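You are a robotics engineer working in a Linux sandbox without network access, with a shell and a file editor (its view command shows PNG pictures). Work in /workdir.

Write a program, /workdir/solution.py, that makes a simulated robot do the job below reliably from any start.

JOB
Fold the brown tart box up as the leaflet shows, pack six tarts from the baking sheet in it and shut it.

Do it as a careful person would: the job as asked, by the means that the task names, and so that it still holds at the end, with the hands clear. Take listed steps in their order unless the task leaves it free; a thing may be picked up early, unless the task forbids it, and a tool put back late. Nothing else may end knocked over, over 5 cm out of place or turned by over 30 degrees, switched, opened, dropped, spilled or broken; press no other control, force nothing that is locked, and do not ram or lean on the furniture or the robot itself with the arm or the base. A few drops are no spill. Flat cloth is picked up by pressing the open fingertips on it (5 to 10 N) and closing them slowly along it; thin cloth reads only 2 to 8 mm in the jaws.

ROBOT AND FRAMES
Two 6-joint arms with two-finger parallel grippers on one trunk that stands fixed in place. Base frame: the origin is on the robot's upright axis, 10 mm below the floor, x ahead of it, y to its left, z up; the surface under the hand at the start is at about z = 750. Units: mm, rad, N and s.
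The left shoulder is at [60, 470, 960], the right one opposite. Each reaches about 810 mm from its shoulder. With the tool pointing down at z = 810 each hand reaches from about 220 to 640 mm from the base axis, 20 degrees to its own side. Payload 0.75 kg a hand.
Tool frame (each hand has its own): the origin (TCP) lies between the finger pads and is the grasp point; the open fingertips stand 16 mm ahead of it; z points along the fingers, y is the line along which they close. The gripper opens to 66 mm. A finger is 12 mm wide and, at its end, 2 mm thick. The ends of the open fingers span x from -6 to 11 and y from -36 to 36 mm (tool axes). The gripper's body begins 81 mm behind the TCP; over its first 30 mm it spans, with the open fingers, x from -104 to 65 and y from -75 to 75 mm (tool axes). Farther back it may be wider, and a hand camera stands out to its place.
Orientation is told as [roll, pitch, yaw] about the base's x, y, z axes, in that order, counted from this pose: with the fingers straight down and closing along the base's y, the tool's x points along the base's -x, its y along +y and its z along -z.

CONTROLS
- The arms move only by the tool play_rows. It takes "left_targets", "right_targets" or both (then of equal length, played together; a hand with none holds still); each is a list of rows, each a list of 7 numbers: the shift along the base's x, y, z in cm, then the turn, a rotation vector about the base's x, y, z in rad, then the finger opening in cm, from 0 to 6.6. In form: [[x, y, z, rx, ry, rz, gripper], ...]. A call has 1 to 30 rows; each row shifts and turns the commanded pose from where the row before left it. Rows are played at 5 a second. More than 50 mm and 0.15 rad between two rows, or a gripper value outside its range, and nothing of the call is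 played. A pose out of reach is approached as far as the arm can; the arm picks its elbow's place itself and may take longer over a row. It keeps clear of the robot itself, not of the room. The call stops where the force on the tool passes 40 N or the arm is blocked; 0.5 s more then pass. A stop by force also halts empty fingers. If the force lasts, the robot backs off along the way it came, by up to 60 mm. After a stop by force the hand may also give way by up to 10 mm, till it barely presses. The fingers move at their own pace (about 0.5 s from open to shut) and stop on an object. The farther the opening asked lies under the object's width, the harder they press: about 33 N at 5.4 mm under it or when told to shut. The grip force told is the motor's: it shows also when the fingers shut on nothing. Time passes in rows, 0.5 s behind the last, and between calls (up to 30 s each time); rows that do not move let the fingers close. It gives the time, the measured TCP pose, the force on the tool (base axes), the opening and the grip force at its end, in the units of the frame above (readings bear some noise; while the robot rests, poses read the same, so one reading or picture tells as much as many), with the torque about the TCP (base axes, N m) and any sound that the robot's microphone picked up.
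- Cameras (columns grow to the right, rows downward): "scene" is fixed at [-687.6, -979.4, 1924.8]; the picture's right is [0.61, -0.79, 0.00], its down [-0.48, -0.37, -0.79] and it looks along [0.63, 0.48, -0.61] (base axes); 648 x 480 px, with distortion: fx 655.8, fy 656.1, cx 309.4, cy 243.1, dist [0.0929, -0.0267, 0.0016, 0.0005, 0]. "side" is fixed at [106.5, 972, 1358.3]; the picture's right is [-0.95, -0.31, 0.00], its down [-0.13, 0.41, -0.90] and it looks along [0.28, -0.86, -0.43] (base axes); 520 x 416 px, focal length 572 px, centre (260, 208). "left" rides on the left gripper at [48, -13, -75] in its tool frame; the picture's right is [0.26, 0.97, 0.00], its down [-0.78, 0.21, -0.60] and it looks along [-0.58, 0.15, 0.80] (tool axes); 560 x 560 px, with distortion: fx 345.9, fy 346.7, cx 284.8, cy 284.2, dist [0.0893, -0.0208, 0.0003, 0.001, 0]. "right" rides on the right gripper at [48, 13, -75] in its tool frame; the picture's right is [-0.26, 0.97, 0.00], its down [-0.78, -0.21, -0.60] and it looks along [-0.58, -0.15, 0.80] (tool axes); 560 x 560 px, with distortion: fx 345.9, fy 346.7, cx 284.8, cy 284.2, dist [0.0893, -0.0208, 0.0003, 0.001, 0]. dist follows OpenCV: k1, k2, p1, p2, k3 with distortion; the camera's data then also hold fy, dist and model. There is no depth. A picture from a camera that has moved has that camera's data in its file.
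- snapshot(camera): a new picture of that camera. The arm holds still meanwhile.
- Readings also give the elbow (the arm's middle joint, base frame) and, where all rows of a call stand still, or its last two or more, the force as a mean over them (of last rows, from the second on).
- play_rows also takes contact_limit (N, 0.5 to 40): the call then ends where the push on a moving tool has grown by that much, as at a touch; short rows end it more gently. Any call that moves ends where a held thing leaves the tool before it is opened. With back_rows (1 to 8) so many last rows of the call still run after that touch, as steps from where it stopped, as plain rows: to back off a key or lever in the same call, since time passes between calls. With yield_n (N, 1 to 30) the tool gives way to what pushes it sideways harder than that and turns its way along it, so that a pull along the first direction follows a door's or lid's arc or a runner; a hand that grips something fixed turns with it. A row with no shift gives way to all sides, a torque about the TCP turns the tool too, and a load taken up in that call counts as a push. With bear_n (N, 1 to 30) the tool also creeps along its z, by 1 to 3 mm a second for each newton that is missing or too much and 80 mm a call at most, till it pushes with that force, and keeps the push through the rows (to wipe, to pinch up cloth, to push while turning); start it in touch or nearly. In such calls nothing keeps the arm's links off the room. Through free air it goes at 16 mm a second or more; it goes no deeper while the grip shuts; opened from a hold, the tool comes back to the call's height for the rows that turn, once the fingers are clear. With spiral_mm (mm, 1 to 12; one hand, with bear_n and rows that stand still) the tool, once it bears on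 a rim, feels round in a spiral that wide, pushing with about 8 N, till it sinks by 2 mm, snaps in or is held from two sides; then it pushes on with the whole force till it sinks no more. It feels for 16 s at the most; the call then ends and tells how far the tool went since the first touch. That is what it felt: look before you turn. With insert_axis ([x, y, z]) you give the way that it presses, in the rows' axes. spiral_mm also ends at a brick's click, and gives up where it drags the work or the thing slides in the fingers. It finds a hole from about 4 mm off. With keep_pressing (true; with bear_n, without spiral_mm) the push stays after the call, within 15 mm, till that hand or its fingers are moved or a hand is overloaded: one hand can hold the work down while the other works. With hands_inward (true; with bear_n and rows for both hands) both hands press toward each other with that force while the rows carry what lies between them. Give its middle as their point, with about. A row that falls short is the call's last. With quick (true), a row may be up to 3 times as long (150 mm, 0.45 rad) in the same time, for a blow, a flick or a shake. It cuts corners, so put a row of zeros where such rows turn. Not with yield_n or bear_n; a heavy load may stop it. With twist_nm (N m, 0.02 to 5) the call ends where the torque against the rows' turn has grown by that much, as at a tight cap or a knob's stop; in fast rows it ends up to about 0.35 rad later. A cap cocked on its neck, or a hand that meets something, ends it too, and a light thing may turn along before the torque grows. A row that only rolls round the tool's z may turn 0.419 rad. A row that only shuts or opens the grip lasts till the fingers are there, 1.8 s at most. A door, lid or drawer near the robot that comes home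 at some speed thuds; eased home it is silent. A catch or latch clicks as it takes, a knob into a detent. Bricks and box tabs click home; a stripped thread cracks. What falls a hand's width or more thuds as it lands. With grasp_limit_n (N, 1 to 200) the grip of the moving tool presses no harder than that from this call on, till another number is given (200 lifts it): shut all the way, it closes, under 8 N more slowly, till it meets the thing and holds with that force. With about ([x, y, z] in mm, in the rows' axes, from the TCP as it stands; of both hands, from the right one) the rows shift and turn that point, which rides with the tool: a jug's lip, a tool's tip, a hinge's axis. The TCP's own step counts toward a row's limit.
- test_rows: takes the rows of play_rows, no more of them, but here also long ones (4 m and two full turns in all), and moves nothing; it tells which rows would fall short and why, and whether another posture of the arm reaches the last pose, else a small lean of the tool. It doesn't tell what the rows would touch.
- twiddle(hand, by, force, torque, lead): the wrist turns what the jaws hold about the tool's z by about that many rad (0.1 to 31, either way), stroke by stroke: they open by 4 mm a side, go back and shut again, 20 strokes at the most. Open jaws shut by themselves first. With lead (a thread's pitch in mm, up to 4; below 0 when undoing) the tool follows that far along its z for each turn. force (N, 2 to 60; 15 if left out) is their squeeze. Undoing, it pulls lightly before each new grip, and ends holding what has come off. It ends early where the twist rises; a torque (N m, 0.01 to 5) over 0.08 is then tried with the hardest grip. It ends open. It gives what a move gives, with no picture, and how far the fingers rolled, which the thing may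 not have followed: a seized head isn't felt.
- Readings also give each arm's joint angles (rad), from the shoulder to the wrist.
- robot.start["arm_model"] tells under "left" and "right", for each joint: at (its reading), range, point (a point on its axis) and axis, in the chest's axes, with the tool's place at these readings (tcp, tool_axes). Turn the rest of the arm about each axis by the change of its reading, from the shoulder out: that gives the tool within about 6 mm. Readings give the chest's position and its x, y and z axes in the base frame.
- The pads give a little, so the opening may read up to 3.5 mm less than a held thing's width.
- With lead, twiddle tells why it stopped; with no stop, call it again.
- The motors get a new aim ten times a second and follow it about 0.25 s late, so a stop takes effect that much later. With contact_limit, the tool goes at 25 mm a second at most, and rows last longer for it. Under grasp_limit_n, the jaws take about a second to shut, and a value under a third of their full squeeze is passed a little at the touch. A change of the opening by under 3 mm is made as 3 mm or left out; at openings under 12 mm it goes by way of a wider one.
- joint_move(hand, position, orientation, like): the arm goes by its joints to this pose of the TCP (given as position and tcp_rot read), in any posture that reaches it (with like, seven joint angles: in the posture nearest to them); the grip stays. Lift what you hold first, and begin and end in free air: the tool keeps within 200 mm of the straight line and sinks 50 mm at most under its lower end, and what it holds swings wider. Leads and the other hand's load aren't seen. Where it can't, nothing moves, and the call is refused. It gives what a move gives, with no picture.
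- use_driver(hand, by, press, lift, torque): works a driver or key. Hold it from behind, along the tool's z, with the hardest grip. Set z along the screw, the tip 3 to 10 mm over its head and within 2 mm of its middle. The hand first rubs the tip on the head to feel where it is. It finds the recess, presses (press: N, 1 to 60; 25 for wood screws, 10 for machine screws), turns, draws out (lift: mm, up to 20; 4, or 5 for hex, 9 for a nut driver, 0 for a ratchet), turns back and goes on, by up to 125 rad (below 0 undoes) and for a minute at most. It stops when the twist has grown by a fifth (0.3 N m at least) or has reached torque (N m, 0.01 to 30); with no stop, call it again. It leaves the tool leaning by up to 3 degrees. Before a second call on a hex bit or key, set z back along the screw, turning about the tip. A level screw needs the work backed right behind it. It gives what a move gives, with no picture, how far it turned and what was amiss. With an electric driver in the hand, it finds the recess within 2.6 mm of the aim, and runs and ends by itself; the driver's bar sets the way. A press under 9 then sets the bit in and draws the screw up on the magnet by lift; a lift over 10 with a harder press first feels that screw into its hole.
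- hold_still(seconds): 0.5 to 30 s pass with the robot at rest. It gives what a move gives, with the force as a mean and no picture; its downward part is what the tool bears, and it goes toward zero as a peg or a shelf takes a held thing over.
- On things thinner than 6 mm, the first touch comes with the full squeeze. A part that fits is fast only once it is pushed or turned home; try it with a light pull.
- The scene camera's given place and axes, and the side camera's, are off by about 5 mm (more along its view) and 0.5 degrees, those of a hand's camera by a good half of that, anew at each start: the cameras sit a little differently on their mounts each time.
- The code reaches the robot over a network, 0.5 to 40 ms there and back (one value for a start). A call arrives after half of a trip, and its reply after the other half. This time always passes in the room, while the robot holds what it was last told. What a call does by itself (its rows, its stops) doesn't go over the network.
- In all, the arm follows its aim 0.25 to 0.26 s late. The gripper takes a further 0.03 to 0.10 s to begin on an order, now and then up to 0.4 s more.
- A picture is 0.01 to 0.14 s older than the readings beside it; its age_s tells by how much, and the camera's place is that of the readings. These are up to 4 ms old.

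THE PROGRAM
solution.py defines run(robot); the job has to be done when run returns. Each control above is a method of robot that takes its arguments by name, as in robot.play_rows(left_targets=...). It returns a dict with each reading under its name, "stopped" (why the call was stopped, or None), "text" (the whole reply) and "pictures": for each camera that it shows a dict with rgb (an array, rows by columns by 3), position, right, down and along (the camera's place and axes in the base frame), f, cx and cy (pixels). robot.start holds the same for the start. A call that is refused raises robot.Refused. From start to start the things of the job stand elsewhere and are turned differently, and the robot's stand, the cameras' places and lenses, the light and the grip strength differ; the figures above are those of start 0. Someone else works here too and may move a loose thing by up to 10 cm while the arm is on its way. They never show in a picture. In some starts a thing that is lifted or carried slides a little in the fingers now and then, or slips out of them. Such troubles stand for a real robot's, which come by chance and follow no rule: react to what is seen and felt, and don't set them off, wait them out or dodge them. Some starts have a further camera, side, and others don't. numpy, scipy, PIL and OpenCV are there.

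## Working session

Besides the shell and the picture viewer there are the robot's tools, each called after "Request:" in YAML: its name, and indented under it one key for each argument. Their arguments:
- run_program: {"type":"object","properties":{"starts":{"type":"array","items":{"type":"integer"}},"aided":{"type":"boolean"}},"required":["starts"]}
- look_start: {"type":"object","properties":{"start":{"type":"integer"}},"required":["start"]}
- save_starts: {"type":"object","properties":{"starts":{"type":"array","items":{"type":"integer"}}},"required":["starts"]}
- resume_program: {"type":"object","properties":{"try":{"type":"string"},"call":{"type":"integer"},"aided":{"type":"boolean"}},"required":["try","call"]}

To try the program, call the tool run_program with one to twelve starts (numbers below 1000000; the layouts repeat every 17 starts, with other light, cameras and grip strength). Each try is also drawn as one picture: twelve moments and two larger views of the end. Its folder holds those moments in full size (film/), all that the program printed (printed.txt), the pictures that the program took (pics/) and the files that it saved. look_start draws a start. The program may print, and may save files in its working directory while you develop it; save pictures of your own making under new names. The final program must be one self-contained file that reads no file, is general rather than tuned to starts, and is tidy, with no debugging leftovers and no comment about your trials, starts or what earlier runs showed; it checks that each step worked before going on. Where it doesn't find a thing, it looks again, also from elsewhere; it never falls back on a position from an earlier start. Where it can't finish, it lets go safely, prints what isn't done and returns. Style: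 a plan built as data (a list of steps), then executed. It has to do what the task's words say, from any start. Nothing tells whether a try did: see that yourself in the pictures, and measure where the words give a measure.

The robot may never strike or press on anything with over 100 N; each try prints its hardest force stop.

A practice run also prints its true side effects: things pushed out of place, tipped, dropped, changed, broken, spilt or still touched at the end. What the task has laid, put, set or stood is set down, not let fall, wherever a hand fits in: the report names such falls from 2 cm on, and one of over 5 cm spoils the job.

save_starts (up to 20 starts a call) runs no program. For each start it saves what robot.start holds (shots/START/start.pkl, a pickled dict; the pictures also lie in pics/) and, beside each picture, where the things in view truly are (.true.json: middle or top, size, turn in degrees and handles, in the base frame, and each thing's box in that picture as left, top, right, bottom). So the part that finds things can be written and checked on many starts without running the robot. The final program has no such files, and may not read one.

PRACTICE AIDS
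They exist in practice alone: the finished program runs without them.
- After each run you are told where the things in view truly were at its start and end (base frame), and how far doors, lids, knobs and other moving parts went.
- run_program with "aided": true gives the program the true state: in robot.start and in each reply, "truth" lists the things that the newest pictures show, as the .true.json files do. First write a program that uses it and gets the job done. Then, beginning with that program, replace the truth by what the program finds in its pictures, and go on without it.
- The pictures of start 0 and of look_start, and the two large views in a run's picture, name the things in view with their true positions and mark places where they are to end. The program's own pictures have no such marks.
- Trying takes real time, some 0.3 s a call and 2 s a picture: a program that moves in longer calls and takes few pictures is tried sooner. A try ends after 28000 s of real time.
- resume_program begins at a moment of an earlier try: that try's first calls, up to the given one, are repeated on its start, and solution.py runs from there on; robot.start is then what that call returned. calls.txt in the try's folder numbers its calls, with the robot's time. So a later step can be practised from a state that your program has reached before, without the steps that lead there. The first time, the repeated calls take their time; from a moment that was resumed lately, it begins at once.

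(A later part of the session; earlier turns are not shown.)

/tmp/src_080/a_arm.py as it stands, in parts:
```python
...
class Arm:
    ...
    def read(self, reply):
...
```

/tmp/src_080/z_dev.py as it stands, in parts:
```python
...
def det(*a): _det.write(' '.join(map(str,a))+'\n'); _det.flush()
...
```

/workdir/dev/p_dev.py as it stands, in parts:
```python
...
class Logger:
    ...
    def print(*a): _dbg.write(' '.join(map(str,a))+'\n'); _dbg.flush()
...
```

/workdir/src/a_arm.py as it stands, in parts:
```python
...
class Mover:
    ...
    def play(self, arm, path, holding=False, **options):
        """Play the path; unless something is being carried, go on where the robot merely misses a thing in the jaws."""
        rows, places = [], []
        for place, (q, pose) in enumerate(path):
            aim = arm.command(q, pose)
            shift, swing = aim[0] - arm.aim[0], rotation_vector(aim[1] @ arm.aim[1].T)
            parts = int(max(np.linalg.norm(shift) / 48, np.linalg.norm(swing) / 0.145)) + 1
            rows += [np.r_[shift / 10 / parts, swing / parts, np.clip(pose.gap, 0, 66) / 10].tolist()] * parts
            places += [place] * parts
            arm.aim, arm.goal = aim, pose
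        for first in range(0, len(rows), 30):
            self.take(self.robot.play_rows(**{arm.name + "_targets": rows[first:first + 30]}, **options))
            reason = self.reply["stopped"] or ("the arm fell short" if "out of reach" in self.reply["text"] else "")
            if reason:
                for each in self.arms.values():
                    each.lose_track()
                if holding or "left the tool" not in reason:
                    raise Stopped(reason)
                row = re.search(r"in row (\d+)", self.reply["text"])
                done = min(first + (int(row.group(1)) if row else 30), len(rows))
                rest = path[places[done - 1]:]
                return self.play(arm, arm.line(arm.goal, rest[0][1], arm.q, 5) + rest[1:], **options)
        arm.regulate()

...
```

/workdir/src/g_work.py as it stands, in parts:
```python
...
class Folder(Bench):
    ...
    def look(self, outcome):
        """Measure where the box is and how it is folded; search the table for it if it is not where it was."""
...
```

```bash
cd /workdir; cat > dev/att.py <<'EOF'
"""att.py RUN step attempt[,attempt]: compact det lines of attempts (split at looks) of a step; no attempt = list"""
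import sys,re
d,k=sys.argv[1],sys.argv[2]; t=open(f'/workdir/runs/{d}/det.txt').read()
t=re.split(r'\n-- ',t); t=[x for x in t if x.startswith(k+' ')][0]
parts=re.findall(r'.*?#\d+ look[^\n]*',t,re.S)
if len(sys.argv)<4:
    for i,p in enumerate(parts): print(i,p.count('\n'),re.sub(r'\s+',' ',p.split('\n')[-1])[:110])
else:
  for i in sys.argv[3].split(','):
    L=parts[int(i)].split('\n')[1:]
    if len(sys.argv)>4: L=L[slice(*[int(x) if x else None for x in sys.argv[4].split(':')])]
    for l in L:
        if 'left the tool' in l: continue
        l=re.sub(r' +',' ',l).replace('. ',' ').replace('.]',']').replace('[ ','[').replace('-0 ','0 ').replace('-0]','0]')
        if len(sys.argv)<6: l=re.sub(r' z \[.*?\]','',l)
        print(re.sub(r'^ #\d+ ','',l)[:140])
EOF
python3 dev/att.py 081_start23 14 2,3 4:; python3 dev/att.py 081_start25 14 5 4:
```

```text
r3 [14 90 1] e [2 3 0] F [0 -1 10] g 63/63 0 O [0 0 0.2]
r4 [14 90 1] e [2 3 0] F [1 5 24] g 63/63 0 
r5 [14 88 5] e [2 4 0] F [3 9 15] g 59/57 0 
r6 [13 84 7] e [1 3 -1] F [4 9 14] g 52/52 0 FFE=84 c1=62 c2=1 FS=82
r7 [13 82 12] e [1 2 -1] F [2 7 20] g 50/52 0 FFE=86 c1=73 FS=81 box=(343,-275,-15)
r8 [12 79 20] e [0 2 -2] F [2 8 22] g 53/55 0 FFE=88 c1=84
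l9 [-70 55 77] e [1 3 -5] F [-3 4 4] g 0/0 20 
l10 [-74 47 54] e [-3 -5 -1] F [1 -1 14] g 0/0 20 FFE=89 c1=85 c2=6 c3=115 FS=86
r11 [14 86 31] e [2 5 0] F [2 1 -6] g 66/66 0 c1=84
r12 [12 28 162] e [0 3 -3] F [0 1 -6] g 66/66 0 c3=116
r13 [62 77 113] e [0 2 -2] F [-7 -6 0] g 58/58 0 
 glance [0.5 -0.8] 0.0 104/129 off [4 3] 0
r14 [63 74 41] e [1 5 4] F [0 1 7] g 41/41 0 c1=86 c3=123 FS=88 c4=-1 box=(344,-274,-14,1)
l15 [-119 219 145] e [2 2 -2] F [6 -6 -4] g 0/0 20 c4=0 box=(344,-271,-15)
r16 [63 71 34] e [1 5 2] F [6 6 -2] g 34/33 0 c1=88 c2=5 c3=132 box=(344,-270,-14)
r17 [64 72 27] e [2 3 1] F [7 6 -2] g 31/32 1 FFE=90 c1=90 c2=6 c3=139 FS=89
r18 [65 75 21] e [3 3 4] F [1 -1 11] g 29/29 3 c2=15 c3=138 box=(345,-268,-14)
r19 [66 78 20] e [4 4 5] F [-5 -7 9] g 26/25 7 c2=22 c3=135 FS=90 box=(345,-267,-14)
r20 [66 80 20] e [4 3 5] F [-6 -7 10] g 21/20 10 c1=91 c2=31 c3=132 box=(346,-267,-14)
r21 [66 82 19] e [4 2 5] F [-3 -5 9] g 14/12 15 c2=44 c3=128
r22 [65 83 17] e [3 4 3] F [-3 -3 6] g 10/0 26 c2=53 c3=125 box=(345,-267,-14)
r23 [64 84 15] e [2 5 1] F [-2 -1 4] g 16/17 6 c1=90 c2=46 c3=126 box=(345,-265,-13)
r24 [64 85 16] e [2 6 2] F [1 3 4] g 10/0 19 c1=91 c2=56 c3=123 box=(345,-266,-14,1)
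l25 [-50 70 75] e [4 1 0] F [-5 6 4] g 0/0 20 c2=58 c3=121 c4=1
l26 [-50 68 61] e [4 -1 4] F [-2 2 28] g 0/0 20 c1=90 c2=59 c3=120 c4=0 box=(344,-267,-14)
r27 [64 84 14] e [2 5 0] F [0 -1 1] g 18/17 1 c2=62 c3=113 FS=88
r28 [64 84 14] e [2 5 0] F [3 2 6] g 10/0 27 c2=64 c3=116
r29 [64 84 14] e [2 5 0] F [0 -1 2] g 18/17 0 c2=66 c3=110
r30 [64 84 14] e [2 5 0] F [-1 1 2] g 10/0 27 c2=69 c3=111 box=(343,-266,-14)
r31 [64 84 14] e [2 4 0] F [-3 -2 2] g 18/17 0 c3=107
r32 [64 84 14] e [2 5 0] F [3 2 6] g 10/0 27 c3=111
r33 [64 84 14] e [2 5 0] F [0 1 1] g 18/17 0 c2=72 c3=107
l34 [-53 70 64] e [1 1 -3] F [9 -8 -7] g 0/0 20 c2=56 c3=115 box=(343,-264,-14)
l35 [-117 218 145] e [4 1 -2] F [6 -6 -4] g 0/0 20 c2=54 c3=119
r36 [64 78 49] e [2 3 0] F [-7 -7 2] g 58/58 0 FFE=88 c1=72 c2=38 c3=79 box=(343,-267,-13)
r37 [63 77 133] e [1 2 -2] F [1 0 -6] g 66/66 0 FFE=85 c1=53 FS=87 box=(341,-270,-14)
#1051 look [346 -272] -14 605/628 off [6 -1] 0 c1=54(53) c2=38(38) c3=78(79)
r3 [14 87 1] e [2 3 0] F [3 3 12] g 56/56 0 O [0 0 0.1]
r4 [14 87 1] e [2 3 0] F [0 3 20] g 56/56 0 
r5 [14 84 4] e [2 4 0] F [4 9 14] g 49/49 0 FFE=87 c1=59 c2=37 box=(342,-270,-14)
r6 [13 84 13] e [1 3 -1] F [3 9 18] g 53/54 0 FFE=91 c1=71 c3=77 FS=86
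r7 [12 80 20] e [0 3 -2] F [1 7 24] g 53/55 0 FFE=89 c1=84 c2=36 FS=85
l8 [-69 54 79] e [2 2 -3] F [-1 1 4] g 0/0 19 
l9 [-72 50 53] e [-1 -2 -2] F [0 1 16] g 0/0 19 c2=41 c3=81 FS=86
r10 [16 88 32] e [4 7 1] F [4 2 -6] g 66/66 0 c2=45 c3=78
r11 [11 28 162] e [-1 3 -3] F [0 1 -6] g 66/66 0 c2=46
r12 [61 79 114] e [-1 4 -1] F [-6 -6 -1] g 58/58 0 c2=47 FS=87
 glance [1.2 0.5] 0.3 75/90 off [4 -1] 0
r13 [64 74 38] e [2 5 1] F [1 1 5] g 41/41 0 c2=48 c3=85 FS=88 c4=-1 box=(342,-270,-14,1)
l14 [-118 218 145] e [3 1 -2] F [5 -6 -4] g 0/0 19 c2=45 c4=0 box=(341,-266,-14)
r15 [63 70 31] e [1 4 0] F [6 6 -3] g 33/33 1 c1=86 c2=44 c3=98 box=(339,-270,-14)
r16 [64 72 25] e [2 3 0] F [7 6 0] g 32/32 1 c1=88 c2=47 c3=104 FS=89 box=(339,-270,-13)
r17 [63 76 17] e [1 4 0] F [1 1 5] g 29/29 1 FFE=90 c1=89 c2=50 c3=111 box=(340,-268,-13)
r18 [64 78 15] e [2 4 0] F [-6 -6 2] g 25/25 0 c1=90 c2=51 c3=114 FS=88 box=(341,-268,-13)
r19 [65 80 14] e [3 3 0] F [-5 -6 3] g 20/20 1 c2=52 c3=118
r20 [63 80 15] e [1 1 1] F [6 5 0] g 10/12 22 c2=59 c3=121 c4=1 box=(339,-270,-13,1)
r21 [63 80 15] e [1 1 1] F [8 7 0] g 10/0 22 c3=120
r22 [61 80 14] e [-1 0 1] F [6 5 0] g 18/17 0 c2=54 c3=118 c4=0 box=(338,-269,-12)
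r23 [61 80 14] e [-1 0 1] F [6 4 1] g 10/0 26 c1=91 c2=58 c3=121 box=(338,-271,-12)
l24 [-54 70 71] e [0 1 -4] F [-5 7 4] g 0/0 19 c1=90 c2=59 c3=120
l25 [-52 67 63] e [2 -2 6] F [-4 3 28] g 0/0 19 c2=60 box=(338,-274,-13)
r26 [61 76 14] e [-1 -3 0] F [-1 -3 -2] g 18/17 1 c2=70 c3=106
r27 [61 77 14] e [-1 -3 0] F [1 -1 0] g 10/0 27 c2=69 c3=111
r28 [62 77 14] e [0 -3 0] F [3 2 -2] g 18/17 1 c3=107 box=(339,-273,-13)
r29 [62 77 15] e [0 -2 1] F [0 -1 0] g 10/0 27 c3=111 box=(339,-273,-12)
r30 [61 78 15] e [-1 -1 1] F [-1 0 -3] g 17/17 0 c3=110
r31 [61 78 15] e [-1 -2 1] F [2 2 0] g 10/0 27 c2=70
r32 [61 78 15] e [-1 -2 1] F [1 0 -2] g 17/17 0 c3=109
l33 [-55 70 62] e [-1 1 -5] F [7 -7 -8] g 0/0 19 c2=61 c3=112 box=(340,-273,-11)
l34 [-121 217 144] e [0 0 -3] F [6 -7 -4] g 0/0 19 c2=60 c3=113 box=(340,-272,-11)
r35 [61 74 47] e [-1 -1 -3] F [-7 -7 2] g 58/58 0 FFE=88 c1=75 c2=39 c3=80 box=(340,-271,-12)
r36 [60 74 133] e [-2 0 -2] F [1 0 -5] g 66/66 0 FFE=85 c1=53 c2=38 c3=79 FS=87 box=(339,-274,-12)
#1109 look [345 -275] -13 575/662 off [6 0] -1 c1=55(53) c2=38(38) c3=77(79)
r3 [12 84 2] e [0 0 0] F [1 1 14] g 56/56 0 O [0 0 0.4]
r4 [12 83 1] e [0 0 0] F [3 5 18] g 57/56 0 
r5 [11 80 6] e [-1 -2 -1] F [4 9 14] g 54/53 0 c1=60 c2=37 c3=79 NFE=91 FFE=87 box=(433,-268,-11)
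r6 [10 79 14] e [-2 -2 -1] F [3 8 17] g 55/56 0 c1=71 c3=76 NFE=99 NS=86 FFE=88 box=(433,-269,-11)
r7 [10 75 20] e [-2 -2 -2] F [-1 3 24] g 54/56 0 c1=83 NFE=89 NS=85 FFE=89
l8 [-74 54 77] e [-3 2 -5] F [-6 7 3] g 0/0 25 
l9 [-76 49 54] e [-5 -3 -1] F [6 -6 12] g 0/0 26 c1=84 c2=39 c3=83 NS=86
r10 [10 81 31] e [-2 0 0] F [1 1 -6] g 66/66 0 c1=83 c2=44 c3=80
r11 [13 25 164] e [1 0 -1] F [0 1 -6] g 66/66 0 c2=46 c3=77 NS=87
r12 [62 75 114] e [0 1 -1] F [-10 -8 0] g 59/58 0 c2=47
 glance [0.7 -1.8] -0.1 73/84 off [-4 0] -0
r13 [60 69 34] e [-2 0 -3] F [5 4 2] g 41/41 0 c1=84 c2=48 c3=86 NS=88 FS=89 box=(433,-268,-11,1)
l14 [-122 217 149] e [-1 0 2] F [7 -8 -4] g 0/0 26 c2=47 NS=89 box=(432,-266,-11)
r15 [60 67 32] e [-2 0 0] F [12 9 -4] g 31/33 1 c1=86 c3=98 box=(432,-270,-12,1)
r16 [61 69 29] e [-1 0 4] F [9 6 -2] g 31/32 1 c1=87 c3=103 box=(432,-270,-12)
r17 [62 73 17] e [0 1 0] F [2 1 4] g 30/29 0 c1=89 c2=51 c3=110 NFE=90 FFE=90 box=(434,-268,-11)
r18 [64 75 16] e [2 1 0] F [-7 -6 2] g 25/25 0 c2=53 c3=113 NS=88 box=(435,-268,-11)
r19 [64 76 15] e [2 0 0] F [-9 -7 3] g 19/20 0 c1=90 c2=55 c3=116 box=(435,-269,-11)
r20 [62 78 13] e [0 -1 -1] F [-8 -5 5] g 11/12 9 c2=59 c3=121 box=(434,-269,-10)
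r21 [63 79 13] e [1 -1 -1] F [0 -1 7] g 10/0 32 c3=120
r22 [63 79 12] e [1 0 -2] F [-4 -4 2] g 18/17 1 c2=54 c3=117 box=(435,-266,-10)
r23 [62 80 12] e [0 0 -2] F [-4 -3 5] g 10/0 31 c1=91 c2=58 c3=121 box=(434,-268,-10)
l24 [-54 67 72] e [0 -2 -3] F [-4 5 3] g 0/0 26 c1=90 c2=59
l25 [-55 67 62] e [-1 -2 5] F [5 -6 25] g 0/0 26 c2=60 c3=120 box=(433,-268,-10)
r26 [62 79 12] e [0 0 -3] F [1 1 2] g 17/17 1 c1=89 c2=71 c3=104 box=(433,-267,-10,1)
r27 [61 80 12] e [-1 1 -3] F [-5 -2 4] g 10/0 32 c1=90 c2=69 c3=111 box=(431,-266,-11)
r28 [61 80 12] e [-1 1 -3] F [-5 -3 2] g 17/17 0 c2=77 c3=102 NS=89
r29 [61 81 12] e [-1 1 -3] F [0 1 6] g 10/0 33 c3=103 box=(431,-265,-11)
#1049 TEXT heard: click, click
r30 [61 81 12] e [-1 1 -3] F [-5 -3 1] g 17/17 0 c2=80 c3=99
l33 [-59 71 61] e [-5 2 -6] F [9 -9 -6] g 0/0 26 box=(429,-261,-12)
l34 [-122 218 144] e [-1 1 -3] F [7 -6 -4] g 0/0 26 
r35 [62 73 45] e [0 -1 -5] F [-9 -8 1] g 58/58 0 box=(428,-268,-13)
r36 [63 74 133] e [1 0 -2] F [2 0 -4] g 66/66 0 
#1062 look [424 -269] -13 683/769 off [-4 -2] 0 c1=87(90) c2=47(80) c3=98(99) NFE=83(90)
```

```bash
cd /workdir; for s in 21 22 23 24 25 29 31 32 37; do echo "== $s"; python3 - $s <<'EOF'
import sys,re
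t=open(f'/workdir/runs/081_start{sys.argv[1]}/det.txt').read()
t=[x for x in re.split(r'\n-- ',t) if x.startswith('14 ')][0]
st={}
n=0
for p in re.findall(r'.*?#\d+ look[^\n]*',t,re.S):
    L=p.split('\n'); o=[]; seen=0
    for l in L:
        for k,v in re.findall(r'(\w+)=(\(.*?\)|-?\d+)(?!\(|\d)',l): st[k]=v
        m=re.match(r' +#\d+ ([lr])(\d+) \[ *(\S+) +(\S+) +(\S+?) *\] e (\[.*?\]).*F (\[.*?\])',l)
        if not m: continue
        s=f"{st.get('c1')}/{st.get('c2')}/{st.get('c3')} {st.get('box')}"
        if m[1]=='l' and -80<float(m[3])<-62 and float(m[5])<64 and not seen: seen=1; o.append('HOLD e'+re.sub(r'[ .]+',' ',m[6]+'F'+m[7])+s)
        elif 0<seen<3: seen+=1; o.append(s)
    if o and n<3: print(' | '.join(o)); n+=1
EOF
done; python3 dev/att.py 081_start29 14 3 8:
```

```text
== 21
HOLD e[-1 -5 7 ]F[-6 3 19 ]87/2/99 (321,-258,-22) | 88/6/113 (321,-258,-22) | 88/6/113 (321,-258,-22)
== 22
HOLD e[-3 -2 -3 ]F[-3 1 15 ]88/53/86 (424,-240,-12) | 88/58/86 (424,-240,-12) | 87/64/75 (424,-240,-12)
HOLD e[-3 -3 -1 ]F[ 1 -0 13 ]86/47/79 (427,-249,-10) | 86/50/79 (427,-249,-10) | 84/54/70 (425,-249,-11)
HOLD e[-4 -3 -2 ]F[-2 1 15 ]86/49/80 (426,-256,-10) | 86/52/80 (426,-256,-10) | 85/55/70 (425,-256,-10)
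== 23
HOLD e[-3 -7 6 ]F[ 1 -3 16 ]85/2/104 (344,-281,-14) | 86/6/114 (344,-281,-14) | 85/6/115 (345,-281,-14)
HOLD e[-3 -5 -1 ]F[ 1 -1 14 ]85/6/115 (343,-275,-15) | 84/6/115 (343,-275,-15) | 84/6/116 (343,-275,-15)
HOLD e[-1 -2 -2 ]F[-0 1 16 ]84/41/81 (342,-270,-14) | 84/45/78 (342,-270,-14) | 84/46/78 (342,-270,-14)
== 24
HOLD e[ -7 -11 6 ]F[-2 -2 17 ]90/4/99 (350,-273,-23) | 90/6/107 (363,-260,-26) | 90/6/107 (363,-259,-26)
HOLD e[-6 -6 0 ]F[ 2 -1 16 ]87/42/80 (357,-276,-26) | 87/47/78 (357,-276,-26) | 87/58/79 (347,-276,-34,1)
HOLD e[-3 -2 2 ]F[-7 5 18 ]90/41/78 (349,-280,-16) | 89/51/73 (349,-280,-16) | 87/57/75 (347,-279,-18)
== 25
HOLD e[-7 -6 0 ]F[-2 -0 14 ]86/4/115 (443,-246,-8) | 86/4/116 (443,-246,-8) | 86/4/116 (443,-246,-8)
HOLD e[-3 -3 2 ]F[-3 2 17 ]86/4/116 (440,-244,-8) | 86/4/116 (440,-244,-8) | 86/4/116 (440,-244,-8)
HOLD e[-0 1 -0 ]F[ 2 -2 12 ]87/49/82 (437,-247,-9) | 87/52/82 (437,-247,-9) | 85/54/73 (435,-245,-11)
== 29
HOLD e[-5 -4 2 ]F[-2 -1 16 ]88/4/114 (434,-249,-8) | 88/4/114 (434,-249,-8) | 88/4/115 (434,-249,-8)
HOLD e[-6 -4 1 ]F[-2 1 16 ]89/4/114 (433,-239,-9) | 89/4/114 (433,-239,-9) | 89/4/114 (433,-239,-9)
HOLD e[-2 -2 -0 ]F[ 1 -2 13 ]86/38/86 (432,-248,-8) | 86/39/86 (432,-248,-8) | 86/41/84 (432,-248,-8)
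== 31
HOLD e[-5 -4 2 ]F[-4 2 16 ]87/4/115 (384,-236,-15) | 88/4/115 (384,-236,-15) | 88/4/115 (384,-236,-15)
HOLD e[-7 -6 2 ]F[-5 3 17 ]87/4/116 (385,-230,-15) | 87/4/116 (385,-230,-15) | 81/4/116 (393,-213,-19)
HOLD e[-4 -5 3 ]F[-4 2 17 ]89/4/113 (399,-195,-8) | 82/4/116 (406,-176,-12) | 82/4/116 (406,-176,-12)
== 32
HOLD e[-4 -4 2 ]F[-3 2 17 ]88/4/115 (433,-244,-9) | 88/4/115 (433,-244,-9) | 87/5/114 (424,-248,-14)
HOLD e[-7 -5 2 ]F[-5 2 18 ]86/4/116 (430,-245,-10) | 86/4/116 (430,-244,-10) | 86/4/116 (430,-244,-10)
HOLD e[-15 17 -50 ]F[ 1 -1 3 ]38/1/89 (389,-285,-32)
== 37
r7 [11 78 17] e [-1 -1 -2] F [4 9 19] g 54/55 0 NFE=88 NS=84 c1=81 FFE=89 box=(432,-248,-8)
r8 [10 76 20] e [-2 -1 -1] F [3 8 23] g 54/55 0 NFE=89 c1=87
l9 [-73 55 76] e [-2 3 -6] F [-4 6 4] g 0/0 26 
l10 [-73 50 55] e [-2 -2 0] F [1 -2 13] g 0/0 26 c1=86 c2=38 c3=86
r11 [15 83 33] e [3 2 2] F [1 1 -6] g 66/66 0 c2=39
r12 [15 26 167] e [3 2 3] F [0 0 -5] g 66/66 0 NS=85 c2=41 c3=84
r13 [64 75 114] e [2 1 -1] F [-12 -10 -2] g 58/58 0 c2=42
 glance [0.1 0.1] 0.2 72/85 off [4 2] -0
r14 [63 70 36] e [1 1 -1] F [2 2 4] g 41/41 0 NS=86 c1=87 c3=90 box=(432,-248,-8,1)
l15 [-121 217 146] e [0 0 -1] F [6 -6 -4] g 0/0 26 c1=86 c2=39 box=(431,-244,-8)
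r16 [63 67 33] e [1 1 1] F [7 7 -5] g 33/33 1 c1=88 c3=102 box=(432,-248,-8,1)
r17 [65 70 27] e [3 1 2] F [12 8 -2] g 30/32 2 NFE=90 c1=89 c3=111 FFE=90 box=(432,-248,-8)
r18 [61 73 15] e [-1 1 -2] F [-7 -4 5] g 21/29 6 NS=87 c1=90 c2=45 c3=124 box=(431,-251,-7)
r19 [65 75 15] e [3 1 -1] F [-9 -7 3] g 25/25 1 c2=44 c3=120 box=(434,-248,-7)
r20 [66 76 15] e [4 0 0] F [-9 -6 3] g 18/20 4 NS=88 c2=48 c3=122 box=(434,-249,-8)
r21 [62 78 15] e [0 -1 1] F [13 9 0] g 12/12 4 c2=56 c3=121 box=(432,-249,-7,1)
r22 [62 78 16] e [0 -2 2] F [13 8 0] g 9/0 33 c1=91 c2=58 c3=122 box=(432,-250,-7,1)
r23 [62 78 16] e [0 -2 2] F [5 3 1] g 15/17 4 c1=90 c2=50 box=(432,-248,-7,1)
r24 [62 78 17] e [0 -1 3] F [2 2 3] g 9/0 33 c1=91 c2=58 box=(432,-249,-7,1)
l25 [-54 69 74] e [0 0 -1] F [-4 4 5] g 0/0 26 c3=121
l26 [-66 84 6] e [-12 15 -51] F [0 -1 3] g 0/0 26 c1=90 c2=59 FS=89 box=(434,-256,-8)
 !! back off: Stopped('the hand is held up')
#1059 look [440 -261] -7 553/583 off [4 1] 0 c1=52(53) c2=35(31) c3=83(85)
```

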